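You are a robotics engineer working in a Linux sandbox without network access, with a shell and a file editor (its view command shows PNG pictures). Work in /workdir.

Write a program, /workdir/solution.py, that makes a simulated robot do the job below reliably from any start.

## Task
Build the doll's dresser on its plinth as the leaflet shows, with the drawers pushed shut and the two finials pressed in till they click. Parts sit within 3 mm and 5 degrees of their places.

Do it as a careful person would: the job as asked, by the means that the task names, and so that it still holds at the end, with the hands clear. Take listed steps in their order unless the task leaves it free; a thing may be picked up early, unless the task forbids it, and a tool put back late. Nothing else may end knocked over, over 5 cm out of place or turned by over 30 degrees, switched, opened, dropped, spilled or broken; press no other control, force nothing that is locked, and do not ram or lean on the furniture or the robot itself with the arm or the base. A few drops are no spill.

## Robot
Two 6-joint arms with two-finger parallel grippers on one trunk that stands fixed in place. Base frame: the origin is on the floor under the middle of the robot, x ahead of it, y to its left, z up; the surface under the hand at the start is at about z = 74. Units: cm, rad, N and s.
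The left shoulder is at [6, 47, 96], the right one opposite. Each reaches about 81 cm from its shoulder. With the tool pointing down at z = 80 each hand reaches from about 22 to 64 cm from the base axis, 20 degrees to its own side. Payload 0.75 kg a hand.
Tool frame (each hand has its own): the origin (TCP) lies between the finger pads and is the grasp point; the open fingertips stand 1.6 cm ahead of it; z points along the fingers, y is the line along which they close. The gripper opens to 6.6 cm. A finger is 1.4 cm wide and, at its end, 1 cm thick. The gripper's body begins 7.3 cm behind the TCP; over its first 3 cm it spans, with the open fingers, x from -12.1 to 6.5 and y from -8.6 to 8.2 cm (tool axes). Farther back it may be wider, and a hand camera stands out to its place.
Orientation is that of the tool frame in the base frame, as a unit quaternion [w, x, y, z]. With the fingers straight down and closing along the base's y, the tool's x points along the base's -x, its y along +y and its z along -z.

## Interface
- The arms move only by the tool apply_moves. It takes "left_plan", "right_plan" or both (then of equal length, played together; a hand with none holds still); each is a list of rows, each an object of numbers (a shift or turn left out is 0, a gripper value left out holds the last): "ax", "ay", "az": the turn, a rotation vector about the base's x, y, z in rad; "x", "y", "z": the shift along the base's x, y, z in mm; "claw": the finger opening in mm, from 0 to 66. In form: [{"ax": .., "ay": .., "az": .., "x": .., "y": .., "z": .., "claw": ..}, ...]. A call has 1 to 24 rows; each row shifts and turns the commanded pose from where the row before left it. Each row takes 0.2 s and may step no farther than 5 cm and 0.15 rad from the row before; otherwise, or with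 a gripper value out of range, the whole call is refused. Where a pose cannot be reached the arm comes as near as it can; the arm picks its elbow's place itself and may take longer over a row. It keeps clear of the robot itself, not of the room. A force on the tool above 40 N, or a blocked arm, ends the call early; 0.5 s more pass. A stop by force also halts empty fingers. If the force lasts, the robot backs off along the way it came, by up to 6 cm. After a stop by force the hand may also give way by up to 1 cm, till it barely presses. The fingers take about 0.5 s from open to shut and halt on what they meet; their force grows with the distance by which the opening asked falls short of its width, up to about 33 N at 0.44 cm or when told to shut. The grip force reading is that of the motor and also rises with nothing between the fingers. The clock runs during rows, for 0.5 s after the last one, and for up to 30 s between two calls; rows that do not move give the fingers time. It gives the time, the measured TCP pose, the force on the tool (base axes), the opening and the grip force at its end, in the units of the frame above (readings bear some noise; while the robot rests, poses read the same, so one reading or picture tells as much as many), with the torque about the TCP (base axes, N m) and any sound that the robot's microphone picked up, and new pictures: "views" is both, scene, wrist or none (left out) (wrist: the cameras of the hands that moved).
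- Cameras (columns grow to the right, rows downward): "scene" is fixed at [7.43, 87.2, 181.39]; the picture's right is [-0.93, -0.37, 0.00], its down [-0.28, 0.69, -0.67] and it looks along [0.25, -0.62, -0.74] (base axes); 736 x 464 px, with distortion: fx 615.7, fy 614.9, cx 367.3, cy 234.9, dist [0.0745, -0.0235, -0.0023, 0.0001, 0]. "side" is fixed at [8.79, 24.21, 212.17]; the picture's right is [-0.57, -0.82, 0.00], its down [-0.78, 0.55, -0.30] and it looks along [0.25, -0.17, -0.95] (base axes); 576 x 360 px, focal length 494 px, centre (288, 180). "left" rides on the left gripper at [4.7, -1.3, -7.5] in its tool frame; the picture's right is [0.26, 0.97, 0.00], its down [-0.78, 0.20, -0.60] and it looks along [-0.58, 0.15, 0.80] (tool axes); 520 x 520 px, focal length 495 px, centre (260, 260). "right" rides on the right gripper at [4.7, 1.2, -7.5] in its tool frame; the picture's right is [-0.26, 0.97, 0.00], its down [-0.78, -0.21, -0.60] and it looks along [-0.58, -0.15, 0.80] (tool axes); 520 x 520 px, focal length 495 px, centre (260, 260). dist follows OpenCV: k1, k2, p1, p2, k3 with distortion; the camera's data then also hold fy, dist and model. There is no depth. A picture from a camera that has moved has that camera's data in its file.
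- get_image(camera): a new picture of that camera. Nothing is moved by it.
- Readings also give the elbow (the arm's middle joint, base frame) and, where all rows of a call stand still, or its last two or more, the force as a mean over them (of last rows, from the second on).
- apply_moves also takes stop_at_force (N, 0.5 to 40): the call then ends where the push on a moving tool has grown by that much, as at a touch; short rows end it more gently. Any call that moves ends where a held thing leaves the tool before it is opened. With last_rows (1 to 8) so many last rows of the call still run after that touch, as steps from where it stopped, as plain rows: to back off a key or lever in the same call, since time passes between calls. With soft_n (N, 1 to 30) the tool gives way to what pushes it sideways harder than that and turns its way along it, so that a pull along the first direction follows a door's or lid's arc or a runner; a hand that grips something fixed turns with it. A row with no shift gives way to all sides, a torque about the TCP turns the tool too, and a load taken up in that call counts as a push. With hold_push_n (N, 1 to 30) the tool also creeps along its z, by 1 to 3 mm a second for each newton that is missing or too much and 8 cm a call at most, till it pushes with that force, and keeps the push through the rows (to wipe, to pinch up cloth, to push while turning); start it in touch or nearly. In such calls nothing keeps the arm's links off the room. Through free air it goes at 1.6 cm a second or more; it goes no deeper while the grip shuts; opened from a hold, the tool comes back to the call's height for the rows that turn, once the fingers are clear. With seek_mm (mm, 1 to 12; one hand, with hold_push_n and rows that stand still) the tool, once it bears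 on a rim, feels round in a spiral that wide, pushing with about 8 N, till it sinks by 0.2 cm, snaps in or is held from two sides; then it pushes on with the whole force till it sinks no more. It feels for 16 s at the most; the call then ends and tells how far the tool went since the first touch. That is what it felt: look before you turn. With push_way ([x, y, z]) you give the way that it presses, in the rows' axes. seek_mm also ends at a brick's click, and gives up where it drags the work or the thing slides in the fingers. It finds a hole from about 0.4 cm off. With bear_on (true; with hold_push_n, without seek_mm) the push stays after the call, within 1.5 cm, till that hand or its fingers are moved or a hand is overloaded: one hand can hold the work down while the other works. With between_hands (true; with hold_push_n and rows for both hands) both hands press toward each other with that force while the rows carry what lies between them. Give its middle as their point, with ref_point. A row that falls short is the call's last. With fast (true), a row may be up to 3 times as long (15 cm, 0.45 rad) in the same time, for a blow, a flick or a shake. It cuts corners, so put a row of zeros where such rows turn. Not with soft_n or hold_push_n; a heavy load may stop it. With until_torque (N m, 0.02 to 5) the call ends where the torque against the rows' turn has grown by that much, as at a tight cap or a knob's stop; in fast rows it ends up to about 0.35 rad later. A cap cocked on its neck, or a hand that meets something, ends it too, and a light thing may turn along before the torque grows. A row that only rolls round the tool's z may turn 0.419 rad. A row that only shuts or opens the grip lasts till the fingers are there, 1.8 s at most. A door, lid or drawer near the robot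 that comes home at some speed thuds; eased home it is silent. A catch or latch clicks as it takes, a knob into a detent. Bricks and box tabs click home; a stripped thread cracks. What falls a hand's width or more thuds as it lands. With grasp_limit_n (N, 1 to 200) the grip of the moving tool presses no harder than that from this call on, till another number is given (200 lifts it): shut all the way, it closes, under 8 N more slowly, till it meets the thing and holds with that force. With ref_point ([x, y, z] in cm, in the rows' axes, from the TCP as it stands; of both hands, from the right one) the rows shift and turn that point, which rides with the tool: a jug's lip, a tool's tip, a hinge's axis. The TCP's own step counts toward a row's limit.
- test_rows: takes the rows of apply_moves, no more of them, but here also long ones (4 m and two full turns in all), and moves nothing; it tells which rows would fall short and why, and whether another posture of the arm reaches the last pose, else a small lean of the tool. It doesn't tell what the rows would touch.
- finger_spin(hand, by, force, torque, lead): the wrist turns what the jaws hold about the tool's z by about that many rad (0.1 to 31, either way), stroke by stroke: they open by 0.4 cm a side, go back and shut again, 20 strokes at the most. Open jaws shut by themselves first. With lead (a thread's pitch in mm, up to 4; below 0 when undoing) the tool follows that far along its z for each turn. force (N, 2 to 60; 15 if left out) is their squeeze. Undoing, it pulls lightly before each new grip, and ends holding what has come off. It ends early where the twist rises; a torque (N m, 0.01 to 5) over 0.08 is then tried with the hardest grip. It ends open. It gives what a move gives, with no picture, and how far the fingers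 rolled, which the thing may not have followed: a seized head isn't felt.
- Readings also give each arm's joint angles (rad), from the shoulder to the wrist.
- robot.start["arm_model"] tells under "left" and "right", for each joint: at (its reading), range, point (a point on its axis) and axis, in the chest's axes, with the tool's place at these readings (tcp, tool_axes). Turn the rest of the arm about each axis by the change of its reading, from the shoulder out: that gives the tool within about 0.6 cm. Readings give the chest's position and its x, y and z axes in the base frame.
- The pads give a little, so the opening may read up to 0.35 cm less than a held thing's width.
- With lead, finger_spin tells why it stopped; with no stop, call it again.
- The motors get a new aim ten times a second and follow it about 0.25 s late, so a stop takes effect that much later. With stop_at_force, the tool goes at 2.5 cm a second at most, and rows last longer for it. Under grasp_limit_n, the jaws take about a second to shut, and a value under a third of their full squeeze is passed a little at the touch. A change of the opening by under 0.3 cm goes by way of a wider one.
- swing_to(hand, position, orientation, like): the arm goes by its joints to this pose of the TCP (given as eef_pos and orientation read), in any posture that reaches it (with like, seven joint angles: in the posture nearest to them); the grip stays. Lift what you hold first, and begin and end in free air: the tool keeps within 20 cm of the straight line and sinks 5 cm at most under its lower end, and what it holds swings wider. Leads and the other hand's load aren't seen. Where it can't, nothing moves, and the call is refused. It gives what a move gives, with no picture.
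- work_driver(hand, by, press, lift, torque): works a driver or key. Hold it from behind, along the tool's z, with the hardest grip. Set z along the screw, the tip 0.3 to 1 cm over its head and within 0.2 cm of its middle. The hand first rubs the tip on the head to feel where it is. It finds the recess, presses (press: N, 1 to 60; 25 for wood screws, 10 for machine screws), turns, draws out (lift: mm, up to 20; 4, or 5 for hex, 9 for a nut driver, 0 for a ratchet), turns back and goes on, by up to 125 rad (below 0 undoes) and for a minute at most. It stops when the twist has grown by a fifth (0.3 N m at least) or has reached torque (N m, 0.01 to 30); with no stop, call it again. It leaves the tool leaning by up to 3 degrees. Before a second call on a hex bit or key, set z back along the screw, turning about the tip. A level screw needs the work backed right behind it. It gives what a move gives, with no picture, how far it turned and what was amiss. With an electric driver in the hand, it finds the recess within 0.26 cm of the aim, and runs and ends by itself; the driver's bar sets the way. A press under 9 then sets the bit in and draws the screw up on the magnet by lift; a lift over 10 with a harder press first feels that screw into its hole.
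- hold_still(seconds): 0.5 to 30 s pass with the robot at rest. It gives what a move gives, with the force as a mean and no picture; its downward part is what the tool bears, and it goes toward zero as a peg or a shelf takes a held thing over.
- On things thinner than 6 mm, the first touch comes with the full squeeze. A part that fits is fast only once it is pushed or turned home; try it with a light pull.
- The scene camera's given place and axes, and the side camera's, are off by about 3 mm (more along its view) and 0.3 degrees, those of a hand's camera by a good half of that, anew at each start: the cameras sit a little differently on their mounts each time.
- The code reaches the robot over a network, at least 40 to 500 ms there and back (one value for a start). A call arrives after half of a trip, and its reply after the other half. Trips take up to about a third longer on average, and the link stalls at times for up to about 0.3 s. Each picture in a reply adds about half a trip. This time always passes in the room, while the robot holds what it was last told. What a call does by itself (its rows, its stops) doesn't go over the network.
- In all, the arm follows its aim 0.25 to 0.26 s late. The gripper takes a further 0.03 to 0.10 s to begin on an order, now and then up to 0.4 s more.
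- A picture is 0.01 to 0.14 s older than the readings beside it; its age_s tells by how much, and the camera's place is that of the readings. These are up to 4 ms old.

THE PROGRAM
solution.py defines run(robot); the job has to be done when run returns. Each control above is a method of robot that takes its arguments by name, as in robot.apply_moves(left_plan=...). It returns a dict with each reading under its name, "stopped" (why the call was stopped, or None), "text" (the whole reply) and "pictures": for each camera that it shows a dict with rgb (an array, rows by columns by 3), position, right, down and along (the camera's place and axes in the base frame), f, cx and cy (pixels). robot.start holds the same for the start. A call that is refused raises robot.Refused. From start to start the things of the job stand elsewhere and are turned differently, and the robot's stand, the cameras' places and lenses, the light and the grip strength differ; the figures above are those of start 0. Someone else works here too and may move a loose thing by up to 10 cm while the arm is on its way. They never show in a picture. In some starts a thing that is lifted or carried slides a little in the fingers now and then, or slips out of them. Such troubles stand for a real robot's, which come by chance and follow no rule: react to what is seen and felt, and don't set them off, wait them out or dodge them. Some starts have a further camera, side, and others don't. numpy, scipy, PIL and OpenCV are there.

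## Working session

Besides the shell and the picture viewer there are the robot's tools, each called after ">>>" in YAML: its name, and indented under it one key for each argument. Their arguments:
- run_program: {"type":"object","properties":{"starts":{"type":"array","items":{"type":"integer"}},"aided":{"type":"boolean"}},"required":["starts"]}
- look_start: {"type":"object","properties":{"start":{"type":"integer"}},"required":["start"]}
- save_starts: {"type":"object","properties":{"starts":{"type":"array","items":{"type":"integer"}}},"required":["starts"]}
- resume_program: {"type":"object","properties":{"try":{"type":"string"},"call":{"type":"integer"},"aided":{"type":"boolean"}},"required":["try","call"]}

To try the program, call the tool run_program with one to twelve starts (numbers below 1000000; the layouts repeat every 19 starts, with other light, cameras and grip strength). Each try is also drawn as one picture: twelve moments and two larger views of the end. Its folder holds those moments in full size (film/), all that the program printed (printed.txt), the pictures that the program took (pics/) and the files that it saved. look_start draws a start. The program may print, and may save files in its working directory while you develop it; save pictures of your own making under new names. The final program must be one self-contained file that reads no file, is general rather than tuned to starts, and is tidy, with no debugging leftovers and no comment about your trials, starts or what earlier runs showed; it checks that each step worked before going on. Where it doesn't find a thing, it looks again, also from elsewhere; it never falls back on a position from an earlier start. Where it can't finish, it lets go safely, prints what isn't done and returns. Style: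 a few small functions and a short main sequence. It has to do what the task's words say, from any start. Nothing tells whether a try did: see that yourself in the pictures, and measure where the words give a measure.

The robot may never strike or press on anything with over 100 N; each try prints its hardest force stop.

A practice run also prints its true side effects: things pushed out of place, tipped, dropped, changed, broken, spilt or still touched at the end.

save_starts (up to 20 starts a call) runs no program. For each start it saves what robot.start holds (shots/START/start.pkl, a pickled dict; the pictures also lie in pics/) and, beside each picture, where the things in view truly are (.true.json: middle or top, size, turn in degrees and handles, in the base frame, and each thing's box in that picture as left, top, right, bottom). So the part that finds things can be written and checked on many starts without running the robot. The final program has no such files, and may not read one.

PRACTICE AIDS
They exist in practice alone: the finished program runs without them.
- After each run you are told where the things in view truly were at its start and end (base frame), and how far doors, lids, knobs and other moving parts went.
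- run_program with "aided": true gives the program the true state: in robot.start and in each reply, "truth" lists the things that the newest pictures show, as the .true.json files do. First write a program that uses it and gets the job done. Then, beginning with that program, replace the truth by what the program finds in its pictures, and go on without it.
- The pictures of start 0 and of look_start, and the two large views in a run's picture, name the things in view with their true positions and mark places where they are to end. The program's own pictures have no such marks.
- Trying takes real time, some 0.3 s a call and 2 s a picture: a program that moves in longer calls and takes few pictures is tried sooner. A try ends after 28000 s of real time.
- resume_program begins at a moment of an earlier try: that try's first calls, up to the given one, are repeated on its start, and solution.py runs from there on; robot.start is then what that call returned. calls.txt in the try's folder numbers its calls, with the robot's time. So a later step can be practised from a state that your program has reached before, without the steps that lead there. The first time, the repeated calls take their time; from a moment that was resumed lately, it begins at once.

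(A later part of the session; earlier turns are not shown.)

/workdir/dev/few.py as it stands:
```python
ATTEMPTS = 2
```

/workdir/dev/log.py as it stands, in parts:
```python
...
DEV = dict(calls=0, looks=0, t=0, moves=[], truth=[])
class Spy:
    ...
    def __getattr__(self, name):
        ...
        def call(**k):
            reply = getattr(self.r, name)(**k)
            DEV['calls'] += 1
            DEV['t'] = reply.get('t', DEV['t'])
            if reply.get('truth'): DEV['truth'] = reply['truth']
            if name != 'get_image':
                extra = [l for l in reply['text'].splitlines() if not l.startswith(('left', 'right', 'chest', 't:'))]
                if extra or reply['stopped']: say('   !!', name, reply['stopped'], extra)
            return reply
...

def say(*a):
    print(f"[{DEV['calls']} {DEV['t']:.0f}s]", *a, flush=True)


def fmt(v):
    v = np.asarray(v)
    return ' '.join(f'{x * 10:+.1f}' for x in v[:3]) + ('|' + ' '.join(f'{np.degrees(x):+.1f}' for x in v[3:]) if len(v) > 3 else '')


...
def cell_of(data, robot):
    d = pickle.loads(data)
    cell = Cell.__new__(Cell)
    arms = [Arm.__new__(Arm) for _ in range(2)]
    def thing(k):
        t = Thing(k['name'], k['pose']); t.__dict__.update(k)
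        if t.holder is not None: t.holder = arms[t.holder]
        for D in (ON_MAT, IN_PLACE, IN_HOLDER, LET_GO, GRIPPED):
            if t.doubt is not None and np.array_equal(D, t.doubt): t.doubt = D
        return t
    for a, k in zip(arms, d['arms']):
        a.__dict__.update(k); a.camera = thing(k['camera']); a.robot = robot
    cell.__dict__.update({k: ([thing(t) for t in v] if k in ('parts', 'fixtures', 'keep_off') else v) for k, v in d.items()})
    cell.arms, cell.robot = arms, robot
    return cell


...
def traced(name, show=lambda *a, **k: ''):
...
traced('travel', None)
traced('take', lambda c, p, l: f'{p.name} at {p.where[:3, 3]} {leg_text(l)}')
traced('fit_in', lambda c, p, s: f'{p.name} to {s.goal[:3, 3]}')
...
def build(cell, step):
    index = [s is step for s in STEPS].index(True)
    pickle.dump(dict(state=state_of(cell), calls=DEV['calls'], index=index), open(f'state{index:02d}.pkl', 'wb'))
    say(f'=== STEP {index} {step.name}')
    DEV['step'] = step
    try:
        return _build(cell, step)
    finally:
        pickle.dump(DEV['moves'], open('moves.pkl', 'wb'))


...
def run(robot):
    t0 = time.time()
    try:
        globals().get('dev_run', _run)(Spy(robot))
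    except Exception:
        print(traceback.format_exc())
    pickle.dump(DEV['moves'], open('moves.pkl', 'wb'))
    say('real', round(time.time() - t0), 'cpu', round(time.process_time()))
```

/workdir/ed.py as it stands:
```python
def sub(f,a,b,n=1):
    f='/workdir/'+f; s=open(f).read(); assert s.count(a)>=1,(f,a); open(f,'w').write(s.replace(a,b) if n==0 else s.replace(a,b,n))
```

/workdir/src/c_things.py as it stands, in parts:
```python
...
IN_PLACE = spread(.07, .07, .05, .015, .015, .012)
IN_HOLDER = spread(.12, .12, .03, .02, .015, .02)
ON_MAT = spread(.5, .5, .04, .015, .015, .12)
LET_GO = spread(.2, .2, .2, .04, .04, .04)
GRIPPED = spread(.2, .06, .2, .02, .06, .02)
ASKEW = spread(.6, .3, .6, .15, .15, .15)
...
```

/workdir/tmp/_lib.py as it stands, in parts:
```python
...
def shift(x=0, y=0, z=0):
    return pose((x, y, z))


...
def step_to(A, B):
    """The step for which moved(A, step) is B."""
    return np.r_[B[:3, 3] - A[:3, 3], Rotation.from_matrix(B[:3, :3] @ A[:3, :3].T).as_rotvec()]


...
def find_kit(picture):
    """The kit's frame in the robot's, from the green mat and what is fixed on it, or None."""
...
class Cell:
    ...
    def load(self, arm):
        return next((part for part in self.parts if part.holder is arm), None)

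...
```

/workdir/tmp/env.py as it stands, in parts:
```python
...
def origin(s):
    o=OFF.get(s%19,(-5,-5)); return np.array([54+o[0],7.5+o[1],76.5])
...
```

```bash
cd /workdir && cat lib.py && cat tmp/t2.py && cat resume.py build.py show.py crop.py && ls runs
```

```text
import build as _b
open('/workdir/tmp/_lib.py','w').write(_b.source())
exec(compile(_b.source(),'/workdir/tmp/_lib.py','exec'))
from tools import load,truth,save,sheet,hcat,up
import pickle,time,sys
np.set_printoptions(linewidth=200,suppress=True,precision=2)
OFF={0:(0,0),8:(0,0),11:(0,0),1:(-5,0),3:(0,5),15:(0,5),17:(0,5),4:(-5,10),6:(5,10),7:(0,-5),16:(0,-5),18:(5,0)}
def origin(s):
    o=OFF.get(s%19,(-5,-5)); return np.array([54+o[0],7.5+o[1],76.5])
class Fake:
    class Refused(Exception): pass
    def __init__(s,start): s.start=start
def overlay(view,things,k=2,rot=True):
    e=visible_edges(view,things); t,w=match(view,things,e,3); at=view.project(edge_points(things,e))
    im=cv2.resize(view.rgb,None,fx=k,fy=k,interpolation=cv2.INTER_CUBIC)
    for u,o,w in zip(at,norm(t-at,axis=1),w):
        cv2.circle(im,tuple(np.round(((u+.5)*k-.5)*8).astype(int).tolist()),8 if k>1 else 5,(0,255,255) if o<1 and w>.05 else (255,0,255),-1,cv2.LINE_AA,3)
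    h=cv2.resize(draw(view,things).hidden.astype(np.uint8),None,fx=k,fy=k,interpolation=cv2.INTER_NEAREST)
    cv2.drawContours(im,cv2.findContours(h,cv2.RETR_LIST,cv2.CHAIN_APPROX_NONE)[0],-1,(255,128,0),1)
    return np.rot90(im,2) if rot else im
import sys,os; sys.path.insert(0,'/workdir'); os.environ['OMP_NUM_THREADS']='1'; os.environ['OPENBLAS_NUM_THREADS']='1'
from lib import *
def mkcell(s):
    c=Cell(Fake(load(s)),shift(*origin(s)))
    for t in truth(s):
        if 'doll' in t['name']: c.parts.append(Thing(t['name'].replace('doll ',''),shift(*(np.array(t['centre'])-origin(s)+(0,0,.03)))@turn(Z,t['yaw']+90),ON_MAT))
    return c
def desc(P,leg):
    T=P@leg.tool; sp=place(leg.tool,PAD)
    f=lambda v:','.join(f'{x+0:.1f}'.replace('0.','.').replace('-.0','0').replace('.0','0') if abs(x)<1 else f'{x:.1f}' for x in v)
    return f"{leg.arm.name[0].upper()}[{leg.width} @{f(sp)} z{f(leg.tool[:3,2])}]"
def sim(s):
    c=mkcell(s); lines=[]
    for i,step in enumerate(STEPS):
        t=time.time(); out=''; first=None
        for _ in range(9):
            try: pl=choose(c,step)
            except Mishap as e: out+=' FAIL '+str(e); p=loose(c,step.name)[0]; break
            cost,p,leg,nxt=pl; first=first if first is not None else cost
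            if p.name!=step.name or (isinstance(nxt,Berth) and p not in [q for q in loose(c,step.name)]):
                out+=f' ASIDE {p.name} {p.pose[:2,3].round(0)}->{nxt.pose[:2,3].round(0)} '; p.expect(nxt.pose,ON_MAT); first=None; continue
            if not p.holder: out+=desc(p.where,leg); hold(p,leg); continue
            hold(p,leg)
            if nxt is None: break
            if isinstance(nxt,Leg): out+=' >hand> '+desc(p.where,nxt); hold(p,nxt)
            else: out+=f' >down {nxt.pose[:2,3].round(0)} up{nxt.pose[2,:3].round(0)}> '; p.expect(nxt.pose,ON_MAT)
        else: out+=' LOOP'
        p.expect(step.goal,IN_PLACE); p.goal=step.goal
        if ALL or first is None or first>2.5 or 'FAIL' in out or '>' in out: lines.append(f'{s} {i} {step.name:13s} {first or 0:.1f} {out} ({time.time()-t:.0f}s)')
    return '\n'.join(lines)
ALL='-a' in sys.argv
if __name__=='__main__':
    with multiprocessing.Pool(2) as P:
        for r in P.imap(sim,[int(a) for a in sys.argv[1:] if a[0]!='-']): print(r,flush=True)
"""resume.py RUN:INDEX [RUN:INDEX ...] [steps=a,b,c] : builds a solution that goes on from saved states"""
import sys,glob,pickle,base64,zlib,os
states={}; steps=None; extra=[]
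for a in sys.argv[1:]:
    if a.startswith('steps='): steps=eval(a[6:]+','); continue
    if a.endswith('.py'): extra.append(a); continue
    r,i=a.split(':'); d=sorted(glob.glob(f'runs/{r}*'))[0]
    st=pickle.load(open(f'{d}/state{int(i):02d}.pkl','rb'))
    print(os.path.basename(d),'call',st['calls'])
    states[a]=(st['calls'],st['index'],base64.b64encode(zlib.compress(st['state'])).decode())
open('dev/x.py','w').write(f'''STATES = {states!r}
def dev_run(robot):
    options = [(cell_of(zlib.decompress(base64.b64decode(data)), robot), calls, index) for calls, index, data in STATES.values()]
    cell, DEV['calls'], index = min(options, key=lambda o: sum(norm(a.reading - np.delete(robot.start[a.name + '_joint angles'], 2)) for a in o[0].arms))
    if 'dev_go' in globals(): return dev_go(cell, index)
    for k in {steps!r} or range(index, len(STEPS)):
        if not build(cell, STEPS[k]): break
''')
os.system('python3 build.py dev/log.py dev/x.py '+' '.join(extra))
"""build.py [dev-file ...]: concatenates src/*.py (and dev files) into solution.py"""
import glob,sys
def source(extra=()):
    parts=[open(f).read().strip('\n') for f in sorted(glob.glob('/workdir/src/*.py'))+list(extra)]
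    return '\n\n\n'.join(parts)+'\n'
if __name__=='__main__':
    s=source(sys.argv[1:]); open('/workdir/solution.py','w').write(s); print(len(s.splitlines()),'lines')
"""show.py RUN n1 n2 ... : overlays of looks (after fit); -b before; -r raw"""
from lib import *
import glob
exec(open('/workdir/dev/log.py').read().split('_look, _photo')[0])
def rundir(r): return sorted(glob.glob(f'/workdir/runs/{r}*'))[0]
def getlook(run,n,key='after'):
    d=pickle.load(open(f'{rundir(run)}/look{n:03d}.pkl','rb')); c=cell_of(d[key],None)
    arms=[a for name in d['arms'] for a in c.arms if a.name==name]
    views=[View(dict(rgb=cv2.imdecode(j,1),f=f,cx=260,cy=260),a.camera) for j,f,a in zip(d['jpg'],d['f'],arms)]
    return c,views
def getstate(run,i): return cell_of(pickle.load(open(f'{rundir(run)}/state{i:02d}.pkl','rb'))['state'],None)
if __name__=='__main__':
    a=sys.argv[2:]; ns=[int(x) for x in a if x[0]!='-']; ims=[];lab=[]; k=2 if '-2' in a else 1
    for n in ns:
        c,views=getlook(sys.argv[1],n,'before' if '-b' in a else 'after')
        for v in views:
            ims.append(np.rot90(up(v.rgb,k),2) if '-r' in a else overlay(v,c.scenery(),k)); lab.append(f'{n}{v.camera.holder.name[0]}')
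    sheet('a',ims,min(len(ims),3 if k==1 else 2),lab)
"""crop.py RUN n [n...] [k=3] [-b]: raw+overlay crops round the working part"""
from show import *
def crop(c,v,p,k,half=110,over=True):
    u=v.project(p.where[:3,3]); im=overlay(v,c.scenery(),k,rot=False) if over else up(v.rgb,k)
    x,y=np.clip(np.round(u).astype(int),half,520-half)
    return np.rot90(im[(y-half)*k:(y+half)*k,(x-half)*k:(x+half)*k],2)
if __name__=='__main__':
    run=sys.argv[1]; opts=dict(a.split('=') for a in sys.argv[2:] if '=' in a); ims=[];lab=[]
    for n in [int(a) for a in sys.argv[2:] if a.isdigit()]:
        c,views=getlook(run,n,'before' if '-b' in sys.argv else 'after')
        if 'at' in opts: p=Thing('mat',shift(*eval(opts['at'])))
        else: p=([q for q in c.parts if q.holder] or [q for q in c.parts if np.array_equal(q.doubt,LET_GO)] or [c.parts[0]])[0]
        for v in views:
            if opts.get('cam',v.camera.holder.name[0])!=v.camera.holder.name[0]: continue
            for over in ((False,True) if '-o' not in sys.argv and '-r' not in sys.argv else ('-o' in sys.argv,)):
                ims.append(crop(c,v,p,int(opts.get('k',2)),int(opts.get('h',130)),over)); lab.append(f'{n}{v.camera.holder.name[0]}')
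    sheet('a',ims,int(opts.get('n',2)),lab)
002_start1
003_start1
004_start14
004_start4
005_start4
006_start0
007_start1
007_start2
007_start3
008_start0
008_start2
008_start4
008_start7
009_start0
009_start1
009_start2
009_start3
009_start4
009_start7
```

View /workdir/start0/pics/000_scene.png

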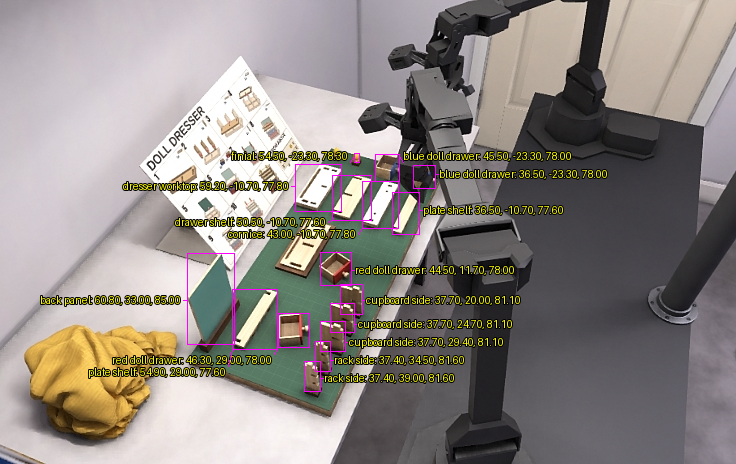

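```bash
cd /workdir && cat ed.py && python3 - <<'E'
from ed import sub
f='dev/log.py'
sub(f,'''def say(*a):
    print(f"[{DEV['calls']} {DEV['t']:.0f}s]", *a, flush=True)
''','''LOG = []


def say(*a):
    line = ' '.join(map(str, (f"[{DEV['calls']} {DEV['t']:.0f}s]", *a)))
    LOG.append(line)
    with open('log.txt', 'a') as f: f.write(line + '\\n')


_print = print
def print(*a, **k):
    say('PRINT', *a)
    DEV.setdefault('printed', []).append(' '.join(map(str, a)))
''')
sub(f,"if extra or reply['stopped']: say('   !!', name, reply['stopped'], extra)","if extra or reply['stopped']: say('   !!', name, reply['stopped'], extra, {k: v for k, v in reply.items() if 'force' in k or 'sound' in k} if reply['stopped'] else '')")
sub(f,"for D in (ON_MAT, IN_PLACE, IN_HOLDER, LET_GO, GRIPPED):","for D in (ON_MAT, IN_PLACE, IN_HOLDER, LET_GO, GRIPPED, ASKEW):")
sub(f,"    cell.arms, cell.robot = arms, robot\n","    cell.arms, cell.robot, cell.setbacks = arms, robot, d.get('setbacks', 0)\n")
sub(f,"traced('take', lambda c, p, l:","traced('take', lambda c, p, l, *_:")
sub(f,'''        print(traceback.format_exc())
''','''        print(traceback.format_exc()[-900:])
''')
sub(f,'''    say('real', round(time.time() - t0), 'cpu', round(time.process_time()))''','''    say('real', round(time.time() - t0), 'cpu', round(time.process_time()))
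    _print(LOG[-1], 'step', DEV.get('index'), '|', ' | '.join(DEV.get('printed', []))[-500:])''')
sub(f,"    DEV['step'] = step\n","    DEV['step'], DEV['index'] = step, index\n")
E
cat tmp/t9.py tmp/t10.py; ls runs/009_start0 | head -20; cat runs/009_start0/calls.txt | head -5
```

```text
def sub(f,a,b,n=1):
    f='/workdir/'+f; s=open(f).read(); assert s.count(a)>=1,(f,a); open(f,'w').write(s.replace(a,b) if n==0 else s.replace(a,b,n))
import sys; sys.path.insert(0,'/workdir')
from show import *
import lib
f0=lib.fit; last={}
def fit2(views,things,free,*a,**k):
    r=f0(views,things,free,*a,**k); last['r']=(sum(t.edges_found for t in things)/sum(t.edges_in_view for t in things)); last['k']=free[0].where; return r
lib.fit=fit2
for sh,hf in ((.6,0),(.6,.6),(.72,.6),(.6,.8),(.72,0)):
    lib.SHADE=sh; lib.HUE_FIRST=np.eye(3)-hf/3
    out=[]
    for s in range(0,19,2):
        p=load(s)['pictures']['scene']; find_kit(p); k=camera_pose(p)@inv(last['k']); out.append((last['r'],norm(k[:3,3]-origin(s))))
    out=np.array(out); r=[]
    for run,n in [('008_start7',n) for n in (1,2,3,4,12,13,18,22)]:
        c,views=getlook(run,n,'before'); c.parts=[p for p in c.parts if not p.name.endswith('drawer')]; c.study(views); ev=c.parts+c.fixtures
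        r.append(sum(p.edges_found for p in ev)/sum(p.edges_in_view for p in ev))
    print(sh,hf,out[:,0],out[:,1],np.array(r),flush=True)
import sys; sys.path.insert(0,'/workdir')
from show import *
def report(c,s):
    tr=[t for t in truth(s) if 'doll' in t['name']]
    for p in c.parts:
        if p.name.endswith('drawer'):
            t=min(tr,key=lambda t:norm(np.array(t['centre'])-origin(s)-p.pose[:3,3]))
            T=shift(*(np.array(t['centre'])-origin(s)))@turn(Z,t['yaw']+90)
            print('     ',p.name,t['name'][:4],fmt(step_to(T,p.pose)),p.edges_found,p.edges_in_view)
for s in range(int(sys.argv[1]),19,2):
    st=load(s); c=Cell(Fake(st),shift(*origin(s)))
    for arm in c.arms:
        v=View(st['pictures'][arm.name],arm.camera); c.study([v]); ev=c.parts+c.fixtures; t=time.time()
        c.search(v); print(s,arm.name,sum(p.edges_found for p in ev),sum(p.edges_in_view for p in ev),c.lost,round(time.time()-t))
    report(c,s)
if sys.argv[1]=='1':
  c,v=getlook('008_start7',1); c.search(v[0]); print(c.lost); report(c,7)
  c2,v=getlook('008_start7',2); c2.parts=c.parts; c2.search(v[0]); print(c2.lost); report(c2,7)
calls.txt
film
film.png
look001.pkl
look002.pkl
look003.pkl
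look004.pkl
look005.pkl
look006.pkl
look007.pkl
look008.pkl
look009.pkl
look010.pkl
look011.pkl
look012.pkl
look013.pkl
look014.pkl
look015.pkl
look016.pkl
look017.pkl
1 1.3 s swing_to
2 5.1 s apply_moves
3 5.2 s get_image
4 12.7 s swing_to
5 15.9 s apply_moves
```

```bash
cd /workdir && cat > tmp/t9.py <<'E'
import sys; sys.path.insert(0,'/workdir')
from show import *
for s in range(19):
    k=find_kit(load(s)['pictures']['scene'])
    print(s, None if k is None else fmt(step_to(shift(*origin(s)),k)), end=' ; ',flush=True)
E
export OMP_NUM_THREADS=1 OPENBLAS_NUM_THREADS=1; (time python3 tmp/t9.py) 2>&1 | tail -5 & (time python3 tmp/t10.py 0) 2>&1 | tail -60; wait
```

```text
real	0m7.718s
user	0m7.286s
sys	0m0.211s

real	1m12.261s
user	1m9.919s
sys	0m2.202s
```

```bash
cd /workdir && sed -i "s/^def rundir/print=_print\ndef rundir/" show.py && cut -d' ' -f4- log.txt | tr '\n' ';' | cut -c1-6000; rm log.txt
```

```text
0 +0.6 +1.4 -2.8|+0.0 +0.0 +0.1;1 +4.6 -1.7 +8.2|+0.0 +0.0 -0.0;2 +7.2 +0.2 -0.3|+0.0 +0.0 -0.1;3 +1.2 -0.1 -2.9|+0.0 +0.0 -0.2;4 +0.3 +0.8 -0.2|+0.0 +0.0 -0.1;5 +5.7 -6.2 +5.5|+0.0 +0.0 -0.4;6 +1.4 -2.9 +0.4|+0.0 +0.0 +0.0;7 +6.1 -4.6 -0.5|+0.0 +0.0 +0.2;8 -0.4 -0.9 +1.8|+0.0 +0.0 +0.2;9 +6.2 +7.0 -1.3|+0.0 +0.0 +0.2;10 -2.4 +2.0 +7.1|+0.0 +0.0 +0.0;0 left 720.3543894177094 951.6354836055615 ['blue drawer'] 4;11 +3.9 +4.4 +4.3|+0.0 +0.0 +0.1;12 -3.5 -4.5 -0.2|+0.0 +0.0 -0.0;13 -8.2 +1.1 +4.0|+0.0 +0.0 -0.3;14 -0.2 -0.2 -1.4|+0.0 +0.0 -0.1;0 right 793.2545267352114 953.8878038775586 [] 1;      red drawer red  -0.3 +0.3 +0.3|+0.2 +0.1 +0.3 0.0 0.0;      red drawer red  +0.4 -0.1 +0.3|+0.0 -0.0 -0.6 0.0 0.0;      blue drawer blue +0.5 -0.2 +0.2|+0.1 +0.1 +0.2 159.3650221812214 170.01064116400738;      blue drawer blue +0.5 -0.2 +0.2|+0.1 +0.2 +0.4 134.927092632754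 140.35645455392603;15 +3.1 -3.7 -0.1|+0.0 +0.0 -0.1;16 +6.6 +1.5 -4.5|+0.0 +0.0 +0.2;17 -1.1 -2.5 -2.9|+0.0 +0.0 -0.0;18 -0.2 +0.1 -0.8|+0.0 +0.0 +0.1;2 left 797.3901437912348 867.1600024010188 ['blue drawer', 'red drawer'] 5;2 right 407.87273675560175 456.91580193940246 ['blue drawer', 'red drawer'] 3;      red drawer red  +0.4 +0.1 +0.3|-0.1 -0.1 -0.7 0.0 0.0;      blue drawer blue +0.5 -0.1 +0.3|+0.2 +0.1 +0.1 107.74185711336348 112.34543242478614;4 left 641.170804355988 683.8103766215128 ['blue drawer'] 5;4 right 537.0529445181206 624.8436042938567 [] 1;      red drawer red  +0.3 +0.4 +0.3|+0.1 -0.1 -0.7 0.0 0.0;      red drawer red  +0.5 +0.3 +0.3|+0.2 -0.1 +0.7 0.0 0.0;      blue drawer blue +0.6 -0.1 +0.2|-0.0 +0.2 +0.1 166.80654516904247 173.5736612469617;      blue drawer blue +0.6 +0.0 +0.3|+0.0 +0.0 -0.1 66.17098583699814 66.41098583699814;6 left 806.2622211551723 939.5624658706686 ['blue drawer', 'red drawer'] 6;6 right 712.8645736915806 829.721202011265 ['red drawer'] 2;      red drawer red  +0.3 +0.1 +0.3|-0.1 -0.0 -0.3 0.0 0.0;      blue drawer blue +0.4 -0.0 +0.2|-0.2 +0.2 -0.0 149.23755930286296 157.2576884614327;      blue drawer blue +0.2 -0.1 +0.2|+0.1 +0.0 +0.5 132.54084799532234 136.28817504752297;8 left 709.3387547237203 825.6854811988724 ['blue drawer', 'red drawer'] 5;8 right 649.9770167834779 739.1672705433764 ['red drawer'] 2;      red drawer red  -0.3 +0.5 +0.3|-0.3 -0.1 -0.4 0.0 0.0;      blue drawer blue +0.4 -0.0 +0.3|-0.1 +0.1 -0.0 134.5820535355887 136.0524479967196;      blue drawer blue +0.5 -0.0 +0.3|-0.2 -0.0 -0.2 92.27537809561234 93.99537809561234;10 left 579.1170169365838 599.9310534095016 ['blue drawer', 'red drawer'] 8;10 right 281.9708356344631 381.54397614257056 ['red drawer'] 2;      blue drawer red  -0.2 -0.2 +0.3|+0.0 +0.0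 +0.3 0.0 0.0;      red drawer red  -0.1 +0.4 +0.3|+0.1 +0.1 +0.0 0.0 0.0;      blue drawer blue +0.1 +0.5 +0.2|-0.2 -0.0 -0.0 151.17845680333903 155.978456803339;12 left 597.3623337247748 640.422790416134 ['blue drawer'] 6;12 right 299.5299671147998 391.8256177836278 ['blue drawer'] 3;      red drawer red  -0.3 -0.8 +0.3|+0.1 -0.2 -0.1 0.0 0.0;      red drawer red  -0.3 +0.5 +0.4|+0.8 -0.3 -0.5 0.0 0.0;      blue drawer blue +0.0 -0.5 +0.3|+0.0 -0.1 -0.1 131.13043248614903 144.49043248614905;14 left 756.4348710069492 868.9428015072524 ['blue drawer'] 3;14 right 312.46956841143884 355.93891130955836 ['blue drawer'] 1;      red drawer red  +0.4 +0.3 +0.3|-0.1 -0.1 +0.0 0.0 0.0;      red drawer red  +0.8 +0.6 +0.3|+0.3 -0.9 -0.2 0.0 0.0;      blue drawer blue +0.0 -0.5 +0.3|+0.2 -0.0 +0.2 131.88767913158128 135.3033985726119;16 left 739.0439958595493 814.9990533834359 ['blue drawer', 'red drawer'] 6;16 right 589.640851989341 697.5575845753352 ['red drawer'] 2;      red drawer red  -0.2 +0.0 +0.3|-0.2 +0.0 +0.4 0.0 0.0;      blue drawer blue +0.4 +0.7 +0.3|-0.0 +0.0 +0.3 100.54267140085143 116.05636966630301;      blue drawer blue +0.8 +0.4 +0.3|-0.0 -0.3 -0.0 112.87529898771473 117.23529898771471;18 left 804.4043399637799 940.5173287831 ['blue drawer'] 3;18 right 577.8622618140728 745.6914955595392 [] 1;      red drawer red  -0.2 -0.3 +0.3|-0.1 -0.2 -0.1 0.0 0.0;      red drawer red  +0.0 -0.0 +0.3|+0.1 +0.1 +2.1 0.0 0.0;      blue drawer blue +1.4 +1.0 +0.2|+0.2 +0.2 +0.2 115.37556586178655 123.59851033048616;      blue drawer blue +1.1 +0.2 +0.3|+0.0 -0.1 -0.3 85.28615954561086 99.60370442188207;
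```

```bash
cd /workdir && python3 build.py dev/log.py dev/few.py && (nohup python3 tmp/t2.py 1 2 3 4 5 8 9 10 11 12 13 14 15 16 17 > tmp/t2.out 2>&1 &)
```

```text
1884 lines
```

>>> run_program:
  starts: [0,2,4,7]
  aided: true

```text
start 0: the program ran to its end; ended at 312 s after 169 calls; force stops 0; side effects: none; picture: runs/010_start0/film.png
truly, at the start (base frame, cm): cupboard side middle [37.7, 20.0, 81.1], turned -90.0 degrees; cupboard side middle [37.7, 24.7, 81.1], turned -90.0 degrees; cupboard side middle [37.7, 29.4, 81.1], turned -90.0 degrees; drawer shelf middle [50.5, -10.7, 77.6], turned -90.0 degrees; dresser worktop middle [59.2, -10.7, 77.8], turned -90.0 degrees; back panel middle [60.8, 33.0, 85.0], turned -90.0 degrees; red doll drawer middle [44.5, 11.7, 78.0], turned -108.0 degrees; red doll drawer middle [46.3, 29.0, 78.0], turned -63.0 degrees; blue doll drawer middle [45.5, -23.3, 78.0], turned -90.0 degrees; blue doll drawer middle [36.5, -23.3, 78.0], turned -90.0 degrees; rack side middle [37.4, 34.5, 81.6], turned -90.0 degrees; rack side middle [37.4, 39.0, 81.6], turned -90.0 degrees; plate shelf middle [36.5, -10.7, 77.6], turned -90.0 degrees; plate shelf middle [54.9, 29.0, 77.6], turned -90.0 degrees; cornice middle [43.0, -10.7, 77.8], turned -90.0 degrees; finial middle [54.5, -23.3, 78.3], turned -90.0 degrees
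truly, at the end (base frame, cm): cupboard side middle [53.7, 1.3, 81.4], turned -90.0 degrees; cupboard side middle [53.7, 7.5, 81.4], turned -90.0 degrees; cupboard side middle [53.7, 13.7, 81.4], turned -90.0 degrees; drawer shelf middle [53.7, 7.5, 81.4], turned -90.0 degrees; dresser worktop middle [54.1, 7.5, 85.4], turned -90.0 degrees; back panel middle [60.8, 33.0, 85.0], turned -90.0 degrees; red doll drawer middle [44.5, 11.7, 78.0], turned -108.0 degrees; red doll drawer middle [46.3, 29.0, 78.0], turned -63.0 degrees; blue doll drawer middle [45.5, -23.3, 78.0], turned -90.0 degrees; blue doll drawer middle [36.5, -23.3, 78.0], turned -90.0 degrees; rack side middle [37.4, 34.5, 81.6], turned -90.0 degrees; rack side middle [37.4, 39.0, 81.6], turned -90.0 degrees; plate shelf middle [36.5, -10.7, 77.6], turned -90.0 degrees; plate shelf middle [54.9, 29.0, 77.6], turned -90.0 degrees; cornice middle [43.0, -10.7, 77.8], turned -90.0 degrees; dresser plinth middle [54.0, 7.5, 77.2], turned -90.0 degrees
[169 312s] real 581 cpu 44 step 5 | cupboard side: the cupboard side has shifted in the fingers | back panel: the back panel is not where it was | back panel: the back panel is not where it was

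start 2: the program ran to its end; ended at 267 s after 144 calls; force stops 0; side effects: none; picture: runs/010_start2/film.png
truly, at the start (base frame, cm): cupboard side middle [32.7, 15.0, 81.1], turned -90.0 degrees; cupboard side middle [32.7, 19.7, 81.1], turned -90.0 degrees; cupboard side middle [32.7, 24.4, 81.1], turned -90.0 degrees; drawer shelf middle [45.5, -15.7, 77.6], turned -90.0 degrees; dresser worktop middle [54.2, -15.7, 77.8], turned -90.0 degrees; back panel middle [55.8, 28.0, 85.0], turned -90.0 degrees; red doll drawer middle [37.1, 7.7, 78.0], turned 8.0 degrees; red doll drawer middle [39.8, 31.4, 78.0], turned 120.0 degrees; blue doll drawer middle [43.9, -27.6, 78.0], turned -105.0 degrees; blue doll drawer middle [30.6, -27.6, 78.0], turned 75.0 degrees; rack side middle [32.4, 29.5, 81.6], turned -90.0 degrees; rack side middle [32.4, 34.0, 81.6], turned -90.0 degrees; plate shelf middle [31.5, -15.7, 77.6], turned -90.0 degrees; plate shelf middle [49.9, 24.0, 77.6], turned -90.0 degrees; cornice middle [38.0, -15.7, 77.8], turned -90.0 degrees; finial middle [49.5, -28.3, 78.3], turned -90.0 degrees
truly, at the end (base frame, cm): cupboard side middle [48.6, -3.7, 81.4], turned -90.0 degrees; cupboard side middle [48.6, 2.5, 81.4], turned -90.0 degrees; cupboard side middle [48.6, 8.7, 81.4], turned -90.0 degrees; drawer shelf middle [48.6, 2.5, 81.4], turned -90.0 degrees; dresser worktop middle [49.0, 2.5, 85.4], turned -90.0 degrees; back panel middle [55.8, 28.0, 85.0], turned -90.0 degrees; red doll drawer middle [37.1, 7.7, 78.0], turned 8.0 degrees; red doll drawer middle [39.8, 31.4, 78.0], turned 120.0 degrees; blue doll drawer middle [43.9, -27.6, 78.0], turned -105.0 degrees; blue doll drawer middle [30.6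, -27.6, 78.0], turned 75.0 degrees; rack side middle [32.4, 29.5, 81.6], turned -90.0 degrees; rack side middle [32.4, 34.0, 81.6], turned -90.0 degrees; plate shelf middle [31.5, -15.7, 77.6], turned -90.0 degrees; plate shelf middle [49.9, 24.0, 77.6], turned -90.0 degrees; cornice middle [38.0, -15.7, 77.8], turned -90.0 degrees; finial middle [49.5, -28.3, 78.3], turned -90.0 degrees
[144 267s] real 503 cpu 41 step 5 | back panel: the back panel is not where it was | back panel: the back panel is not where it was

start 4: the program ran to its end; ended at 1001 s after 486 calls; force stops 0; side effects: none; picture: runs/010_start4/film.png
truly, at the start (base frame, cm): cupboard side middle [32.7, 30.0, 81.1], turned -90.0 degrees; cupboard side middle [32.7, 34.7, 81.1], turned -90.0 degrees; cupboard side middle [32.7, 39.4, 81.1], turned -90.0 degrees; drawer shelf middle [45.5, -0.7, 77.6], turned -90.0 degrees; dresser worktop middle [54.2, -0.7, 77.8], turned -90.0 degrees; back panel middle [55.8, 43.0, 85.0], turned -90.0 degrees; red doll drawer middle [32.1, 20.6, 78.0], turned 40.0 degrees; red doll drawer middle [39.6, 35.6, 78.0], turned 0.0 degrees; blue doll drawer middle [40.5, -13.3, 78.0], turned -90.0 degrees; blue doll drawer middle [31.5, -13.3, 78.0], turned -90.0 degrees; rack side middle [32.4, 44.5, 81.6], turned -90.0 degrees; rack side middle [32.4, 49.0, 81.6], turned -90.0 degrees; plate shelf middle [31.5, -0.7, 77.6], turned -90.0 degrees; plate shelf middle [49.9, 39.0, 77.6], turned -90.0 degrees; cornice middle [38.0, -0.7, 77.8], turned -90.0 degrees; finial middle [49.5, -13.3, 78.3], turned -90.0 degrees
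truly, at the end (base frame, cm): cupboard side middle [48.7, 11.3, 81.4], turned -90.0 degrees; cupboard side middle [48.7, 17.5, 81.4], turned -90.0 degrees; cupboard side middle [48.7, 23.7, 81.4], turned -90.0 degrees; drawer shelf middle [48.6, 17.5, 81.4], turned -91.0 degrees; dresser worktop middle [49.0, 17.5, 85.4], turned -90.0 degrees; back panel middle [51.2, 17.5, 85.4], turned -90.0 degrees; red doll drawer middle [48.1, 20.6, 79.4], turned -90.0 degrees; red doll drawer middle [48.1, 14.4, 79.4], turned -90.0 degrees; blue doll drawer middle [48.0, 20.6, 83.2], turned -90.0 degrees; blue doll drawer middle [48.1, 14.4, 83.2], turned -90.0 degrees; rack side middle [49.8, 11.3, 89.9], turned -90.0 degrees; rack side middle [49.7, 23.7, 89.9], turned -91.0 degrees; plate shelf middle [48.0, 17.6, 86.2], turned -93.0 degrees; plate shelf middle [49.9, 39.0, 77.6], turned -90.0 degrees; cornice middle [38.1, -0.7, 77.8], turned -90.0 degrees; finial middle [49.5, -13.3, 78.3], turned -90.0 degrees
[486 998s] real 1949 cpu 109 step 12 | drawer shelf: no free way for the left arm | red drawer: the red drawer is not where it was | plate shelf: the plate shelf is not in its joints | plate shelf: the plate shelf is not in its joints

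start 7: the program ran to its end; ended at 347 s after 202 calls; force stops 0; side effects: none; picture: runs/010_start7/film.png
truly, at the start (base frame, cm): cupboard side middle [37.7, 15.0, 81.1], turned -90.0 degrees; cupboard side middle [37.7, 19.7, 81.1], turned -90.0 degrees; cupboard side middle [37.7, 24.4, 81.1], turned -90.0 degrees; drawer shelf middle [50.5, -15.7, 77.6], turned -90.0 degrees; dresser worktop middle [59.2, -15.7, 77.8], turned -90.0 degrees; back panel middle [60.8, 28.0, 85.0], turned -90.0 degrees; red doll drawer middle [48.6, 18.9, 78.0], turned 0.0 degrees; red doll drawer middle [48.9, 32.5, 78.0], turned 174.0 degrees; blue doll drawer middle [45.5, -28.3, 78.0], turned -90.0 degrees; blue doll drawer middle [45.6, 4.0, 78.0], turned -92.0 degrees; rack side middle [37.4, 29.5, 81.6], turned -90.0 degrees; rack side middle [37.4, 34.0, 81.6], turned -90.0 degrees; plate shelf middle [36.5, -15.7, 77.6], turned -90.0 degrees; plate shelf middle [54.9, 24.0, 77.6], turned -90.0 degrees; cornice middle [43.0, -15.7, 77.8], turned -90.0 degrees; finial middle [54.5, -28.3, 78.3], turned -90.0 degrees
truly, at the end (base frame, cm): cupboard side middle [53.6, -3.7, 81.4], turned -90.0 degrees; cupboard side middle [53.6, 2.5, 81.4], turned -90.0 degrees; cupboard side middle [53.6, 8.7, 81.4], turned -90.0 degrees; drawer shelf middle [53.6, 2.5, 81.4], turned -90.0 degrees; dresser worktop middle [54.0, 2.5, 85.4], turned -90.0 degrees; back panel middle [60.8, 28.0, 85.0], turned -90.0 degrees; red doll drawer middle [48.6, 18.9, 78.0], turned 0.0 degrees; red doll drawer middle [48.9, 32.5, 78.0], turned 174.0 degrees; blue doll drawer middle [42.6, -27.5, 78.0], turned -88.0 degrees; blue doll drawer middle [45.6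, 4.0, 78.0], turned -92.0 degrees; rack side middle [37.4, 29.5, 81.6], turned -90.0 degrees; rack side middle [37.4, 34.0, 81.6], turned -90.0 degrees; plate shelf middle [36.5, -15.7, 77.6], turned -90.0 degrees; plate shelf middle [54.9, 24.0, 77.6], turned -90.0 degrees; cornice middle [43.0, -15.7, 77.8], turned -90.0 degrees; finial middle [54.5, -28.3, 78.3], turned -90.0 degrees
[202 347s] real 701 cpu 55 step 5 | drawer shelf: the blue drawer is not where it was | back panel: the back panel is not where it was | back panel: the back panel is not where it was
```

```bash
cd /workdir && cat tmp/t2.out && sed -n '/STEP 5/,$p' runs/010_start0/log.txt | cut -c1-220 && sed -n '/STEP 5/,$p' runs/010_start2/log.txt | cut -c1-220
```

```text
1 3 drawer shelf  5.1 R[4.5 @0,-3.2,.3 z0,.9,-.5] >hand> L[4.5 @0,2.0,.3 z0,-.2,-10] (1s)
1 7 red drawer    3.4 L[5.5 @.6,0,.5 z0,0,-1.0] >down [-8. 13.] up[0. 0. 1.]> L[5.5 @-1.2,0,.5 z.5,0,-.9] (2s)
1 9 blue drawer   3.4 L[5.5 @.6,0,.5 z-.2,0,-10] >down [-17.   2.] up[0. 0. 1.]> L[5.5 @-1.2,0,.5 z.5,0,-.9] (3s)
1 12 plate shelf   4.2 R[2.4 @0,-5.0,.3 z0,.6,-.8] >hand> L[0.6 @-.6,0,0 z10,-.2,0] (1s)
1 13 plate shelf   3.8 L[2.4 @0,5.0,0 z0,-.3,-.9] >hand> R[0.6 @-.6,0,0 z.9,.5,0] (1s)
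2 12 plate shelf   4.2 R[2.4 @0,-5.0,.3 z0,.6,-.8] >hand> L[0.6 @-.6,0,0 z10,-.2,0] (1s)
2 13 plate shelf   3.7 L[2.4 @0,5.0,.3 z0,-.5,-.9] >hand> R[0.6 @-.6,0,0 z.9,.3,0] (1s)
3 3 drawer shelf  8.8 L[4.5 @0,2.0,.3 z0,-.6,-.8] >hand> R[4.5 @0,-5.1,0 z0,-.6,.8] >hand> L[4.5 @0,2.0,.3 z0,-.3,-.9] (1s)
3 4 worktop       4.6 R[5.8 @0,-6.0,.2 z0,.6,-.8] >hand> L[5.8 @0,0,.1 z0,-.9,-.5] (0s)
3 7 red drawer    3.4 L[5.5 @.6,0,.5 z0,0,-1.0] >down [-17.   2.] up[0. 0. 1.]> L[5.5 @-1.2,0,.5 z.5,0,-.9] (3s)
3 8 blue drawer   3.5 R[5.5 @-.6,0,.5 z.5,0,-.9] >down [-17.  -4.] up[0. 0. 1.]> L[5.5 @-1.2,0,.5 z.2,0,-10] (5s)
3 9 blue drawer   3.5 R[5.5 @-.6,0,.5 z.5,0,-.9] >down [-17.  -4.] up[0. 0. 1.]> L[5.5 @-1.2,0,.5 z.2,0,-10] (2s)
3 12 plate shelf   4.2 R[2.4 @0,-5.0,.3 z0,.6,-.8] >hand> L[0.6 @-.6,0,0 z10,-.2,0] (1s)
3 13 plate shelf   4.5 L[2.4 @0,5.0,0 z0,-.3,-.9] >hand> R[0.6 @-.7,0,0 z.8,.6,0] (0s)
3 16 finial        4.5 R[1.4 @0,0,.5 z.9,0,-.5] >down [-17.  -7.] up[-1.  0.  0.]> L[1.4 @0,0,.5 z.9,0,-.3] (2s)
4 8 blue drawer   3.5 R[5.5 @-1.2,0,.5 z.5,0,-.9] >down [-17.  -4.] up[0. 0. 1.]> L[5.5 @-1.2,0,.5 z.5,0,-.9] (4s)
4 9 blue drawer   3.5 R[5.5 @-1.2,0,.5 z.5,0,-.9] >down [-17.  -4.] up[0. 0. 1.]> L[5.5 @-1.2,0,.5 z.5,0,-.9] (2s)
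4 12 plate shelf   4.3 R[2.4 @0,-5.0,.3 z0,.3,-.9] >hand> L[0.6 @-.6,0,0 z10,-.2,0] (1s)
4 13 plate shelf   4.8 L[2.4 @0,5.0,0 z0,-.3,-.9] >hand> R[0.6 @-.7,-1.5,0 z.8,.6,0] (0s)
4 16 finial        4.7 R[1.4 @0,0,.4 z.6,0,-.8] >down [-17. -29.] up[-1.  0.  0.]> L[1.4 @0,0,.5 z.9,0,-.5] (2s)
5 9 blue drawer   3.4 R[5.5 @.6,0,.5 z-.2,0,-10] >down [-17.  -3.] up[0. 0. 1.]> L[5.5 @-1.2,0,.5 z.3,0,-.9] (3s)
5 12 plate shelf   4.2 R[2.4 @0,-5.0,.3 z0,.6,-.8] >hand> L[0.6 @-.6,0,0 z10,-.2,0] (1s)
5 13 plate shelf   3.7 L[2.4 @0,5.0,.3 z0,-.5,-.9] >hand> R[0.6 @-.6,0,0 z.9,.3,0] (1s)
8 3 drawer shelf  5.6  ASIDE red drawer [-12.  -3.]->[-7. 14.] R[4.5 @0,-5.1,.3 z0,.2,-10] >down [-17.   2.] up[0. 0. 1.]> L[4.5 @0,2.0,.3 z0,-.2,-10] (3s)
8 4 worktop       3.2 R[5.8 @0,-4.0,.2 z0,.8,-.6] (0s)
8 9 blue drawer   3.4 R[5.5 @.6,0,.5 z-.3,0,-.9] >down [-17.  -4.] up[0. 0. 1.]> L[5.5 @-1.2,0,.5 z.5,0,-.9] (2s)
8 12 plate shelf   4.2 R[2.4 @0,-5.0,.3 z0,.6,-.8] >hand> L[0.6 @-.6,0,0 z10,-.2,0] (1s)
8 13 plate shelf   3.9 L[2.4 @0,5.0,0 z0,-.3,-.9] >hand> R[0.6 @-.6,0,0 z.9,.5,0] (0s)
9 9 blue drawer   3.4 R[5.5 @-.6,0,.5 z0,0,-1.0] >down [-17.  -3.] up[0. 0. 1.]> L[5.5 @-1.2,0,.5 z.5,0,-.9] (5s)
9 12 plate shelf   4.2 R[2.4 @0,-5.0,.3 z0,.6,-.8] >hand> L[0.6 @-.6,0,0 z10,-.2,0] (1s)
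9 13 plate shelf   3.7 L[2.4 @0,5.0,.3 z0,-.5,-.9] >hand> R[0.6 @-.6,0,0 z.9,.3,0] (1s)
10 12 plate shelf   4.2 R[2.4 @0,-5.0,.3 z0,.6,-.8] >hand> L[0.6 @-.6,0,0 z10,-.2,0] (3s)
10 13 plate shelf   3.7 L[2.4 @0,5.0,.3 z0,-.5,-.9] >hand> R[0.6 @-.6,0,0 z.9,.3,0] (1s)
11 3 drawer shelf  5.5 R[4.5 @0,-3.2,.3 z0,.9,-.5] >hand> L[4.5 @0,2.0,.3 z0,-.2,-10] (1s)
11 4 worktop       3.2 R[5.8 @0,-4.0,.2 z0,.8,-.6] (0s)
11 9 blue drawer   3.4 R[5.5 @.6,0,.5 z-.3,0,-.9] >down [-17.  -4.] up[0. 0. 1.]> L[5.5 @-1.2,0,.5 z.5,0,-.9] (3s)
11 12 plate shelf   4.2 R[2.4 @0,-5.0,.3 z0,.6,-.8] >hand> L[0.6 @-.6,0,0 z10,-.2,0] (1s)
11 13 plate shelf   3.9 L[2.4 @0,5.0,0 z0,-.3,-.9] >hand> R[0.6 @-.6,0,0 z.9,.5,0] (0s)
12 9 blue drawer   3.4 R[5.5 @-.6,0,.5 z0,0,-1.0] >down [-17.  -2.] up[0. 0. 1.]> L[5.5 @-1.2,0,.5 z.5,0,-.9] (5s)
12 12 plate shelf   4.2 R[2.4 @0,-5.0,.3 z0,.6,-.8] >hand> L[0.6 @-.6,0,0 z10,-.2,0] (1s)
12 13 plate shelf   3.7 L[2.4 @0,5.0,.3 z0,-.5,-.9] >hand> R[0.6 @-.6,0,0 z.9,.3,0] (1s)
13 12 plate shelf   4.2 R[2.4 @0,-5.0,.3 z0,.6,-.8] >hand> L[0.6 @-.6,0,0 z10,-.2,0] (2s)
13 13 plate shelf   3.7 L[2.4 @0,5.0,.3 z0,-.5,-.9] >hand> R[0.6 @-.6,0,0 z.9,.3,0] (1s)
14 7 red drawer    3.4 L[5.5 @-.6,0,.5 z0,0,-1.0] >down [-17.   3.] up[0. 0. 1.]> L[5.5 @-1.2,0,.5 z.3,0,-.9] (4s)
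14 9 blue drawer   3.4 R[5.5 @-.6,0,.5 z0,0,-1.0] >down [-17.  -3.] up[0. 0. 1.]> L[5.5 @-1.2,0,.5 z.5,0,-.9] (4s)
14 12 plate shelf   4.2 R[2.4 @0,-5.0,.3 z0,.6,-.8] >hand> L[0.6 @-.6,0,0 z10,-.2,0] (1s)
14 13 plate shelf   3.7 L[2.4 @0,5.0,.3 z0,-.5,-.9] >hand> R[0.6 @-.6,0,0 z.9,.3,0] (1s)
15 3 drawer shelf  8.8 L[4.5 @0,2.0,.3 z0,-.6,-.8] >hand> R[4.5 @0,-5.1,0 z0,-.6,.8] >hand> L[4.5 @0,2.0,.3 z0,-.3,-.9] (4s)
15 4 worktop       4.6 R[5.8 @0,-6.0,.2 z0,.6,-.8] >hand> L[5.8 @0,0,.1 z0,-.9,-.5] (1s)
15 8 blue drawer   3.4 R[5.5 @-.6,0,.5 z.5,0,-.9] >down [-17.  -4.] up[0. 0. 1.]> L[5.5 @-1.2,0,.5 z.2,0,-10] (5s)
15 9 blue drawer   3.5 R[5.5 @-.6,0,.5 z.5,0,-.9] >down [-17.  -4.] up[0. 0. 1.]> L[5.5 @-1.2,0,.5 z.2,0,-10] (3s)
15 12 plate shelf   4.2 R[2.4 @0,-5.0,.3 z0,.6,-.8] >hand> L[0.6 @-.6,0,0 z10,-.2,0] (2s)
15 13 plate shelf   4.5 L[2.4 @0,5.0,0 z0,-.3,-.9] >hand> R[0.6 @-.7,0,0 z.8,.6,0] (1s)
15 16 finial        4.5 R[1.4 @0,0,.5 z.9,0,-.5] >down [-17.  -7.] up[-1.  0.  0.]> L[1.4 @0,0,.5 z.9,0,-.3] (3s)
16 3 drawer shelf  7.4 R[4.5 @0,-3.2,.3 z0,.8,-.6] >hand> L[4.5 @0,1.1,.3 z0,-.3,-.9] (1s)
16 9 blue drawer   3.4 R[5.5 @-.6,0,.5 z.3,0,-.9] >down [-17.  -2.] up[0. 0. 1.]> L[5.5 @-1.2,0,.5 z.5,0,-.9] (5s)
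16 10 rack side     3.4 L[0.6 @-.4,0,3.3 z.9,0,-.5] (2s)
16 12 plate shelf   4.3 R[2.4 @0,-5.0,.3 z0,.6,-.8] >hand> L[0.6 @-.6,0,0 z10,-.2,0] (2s)
16 13 plate shelf   3.7 L[2.4 @0,5.0,.3 z0,-.5,-.9] >hand> R[0.6 @-.6,0,0 z.9,.3,0] (1s)
17 3 drawer shelf  8.8 L[4.5 @0,2.0,.3 z0,-.6,-.8] >hand> R[4.5 @0,-5.1,0 z0,-.6,.8] >hand> L[4.5 @0,2.0,.3 z0,-.3,-.9] (2s)
17 4 worktop       4.6 R[5.8 @0,-6.0,.2 z0,.6,-.8] >hand> L[5.8 @0,0,.1 z0,-.9,-.5] (1s)
17 7 red drawer    3.4 L[5.5 @-.6,0,.5 z-.2,0,-10] >down [-17.   2.] up[0. 0. 1.]> L[5.5 @-1.2,0,.5 z.5,0,-.9] (4s)
17 8 blue drawer   3.5 R[5.5 @-.6,0,.5 z.5,0,-.9] >down [-17.  -4.] up[0. 0. 1.]> L[5.5 @-1.2,0,.5 z.2,0,-10] (7s)
17 9 blue drawer   3.5 R[5.5 @-.6,0,.5 z.5,0,-.9] >down [-17.  -4.] up[0. 0. 1.]> L[5.5 @-1.2,0,.5 z.2,0,-10] (4s)
17 12 plate shelf   4.2 R[2.4 @0,-5.0,.3 z0,.6,-.8] >hand> L[0.6 @-.6,0,0 z10,-.2,0] (1s)
17 13 plate shelf   4.5 L[2.4 @0,5.0,0 z0,-.3,-.9] >hand> R[0.6 @-.7,0,0 z.8,.6,0] (0s)
17 16 finial        4.5 R[1.4 @0,0,.5 z.9,0,-.5] >down [-17.  -7.] up[-1.  0.  0.]> L[1.4 @0,0,.5 z.9,0,-.3] (2s)
[162 288s] === STEP 5 back panel
[162 288s] take back panel at [ 6.8 25.5  8.5] left w0.5 at [0.  3.5 3. ] z[ 0.   -0.87 -0.5 ] cam[ 0.  -0.5  0.9]
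[165 298s]  look33 l -1.5 -4.0 -4.9|-0.2 -0.4 -0.2 all 421/801 MISSED back panel 52/206
[165 298s]      back panel 52/206 at [ 6.82 25.49  8.5 ] [-0.1 -0.2 -0.2] changed +0.2 -0.1 +0.0|-0.1 -0.2 -0.2 true-est -0.2 +0.1 -0.0 yaw 0 tilt 0
[165 298s]    MISHAP in take the back panel is not where it was
[165 298s] PRINT back panel: the back panel is not where it was
[165 298s] recover 
[165 298s] look_down_on -7 22
[167 306s]  look34 l +2.5 +2.3 +2.9|-0.4 +0.2 +0.7 all 945/1146
[167 306s] take back panel at [ 6.98 25.4   8.5 ] left w0.5 at [0.  3.5 6.5] z[ 0.   -0.87 -0.5 ] cam[ 0.  -0.5  0.9]
[169 312s]  look35 l -1.0 -0.9 -3.9|+0.0 +0.1 -0.4 all 486/867
[169 312s]      back panel 89/200 at [ 6.83 25.22  8.5 ] [ 0.1 -0.1  0.2] changed -1.5 -1.8 -0.0|+0.0 -0.1 +0.4 true-est -0.3 +2.8 +0.0 yaw 0 tilt 0
[169 312s]    MISHAP in take the back panel is not where it was
[169 312s] PRINT back panel: the back panel is not where it was
[169 312s] real 581 cpu 44
[136 240s] === STEP 5 back panel
[136 240s] take back panel at [ 6.8 25.5  8.5] left w0.5 at [0.  3.5 3. ] z[ 0.   -0.94 -0.34] cam[ 0.  -0.3  0.9]
[139 251s]  look29 l +2.4 -7.3 -3.2|-0.2 -0.3 +0.2 all 436/873 MISSED back panel 50/249
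[139 251s]      back panel 50/249 at [ 6.86 25.48  8.5 ] [-0.  -0.1 -0.5] changed +0.6 -0.2 +0.0|-0.0 -0.1 -0.5 true-est -0.6 +0.2 -0.0 yaw 0 tilt 0
[139 251s]    MISHAP in take the back panel is not where it was
[139 251s] PRINT back panel: the back panel is not where it was
[139 251s] recover 
[139 251s] look_down_on -7 22
[141 259s]  look30 l +1.0 +2.3 +1.4|+0.0 +0.1 +0.4 all 977/1117
[141 259s] take back panel at [ 6.99 25.45  8.5 ] left w0.5 at [0.  3.5 3. ] z[ 0.   -0.87 -0.5 ] cam[ 0.  -0.5  0.9]
[144 267s]  look31 l -0.7 -1.2 -1.3|-0.3 +0.0 -0.2 all 325/640 MISSED back panel 52/198
[144 267s]      back panel 52/198 at [ 6.86 25.4   8.5 ] [-0.  -0.1 -0.3] changed -1.3 -0.6 -0.0|-0.0 -0.1 +0.8 true-est -0.6 +1.0 +0.0 yaw 0 tilt 0
[144 267s]    MISHAP in take the back panel is not where it was
[144 267s] PRINT back panel: the back panel is not where it was
[144 267s] real 503 cpu 41
```

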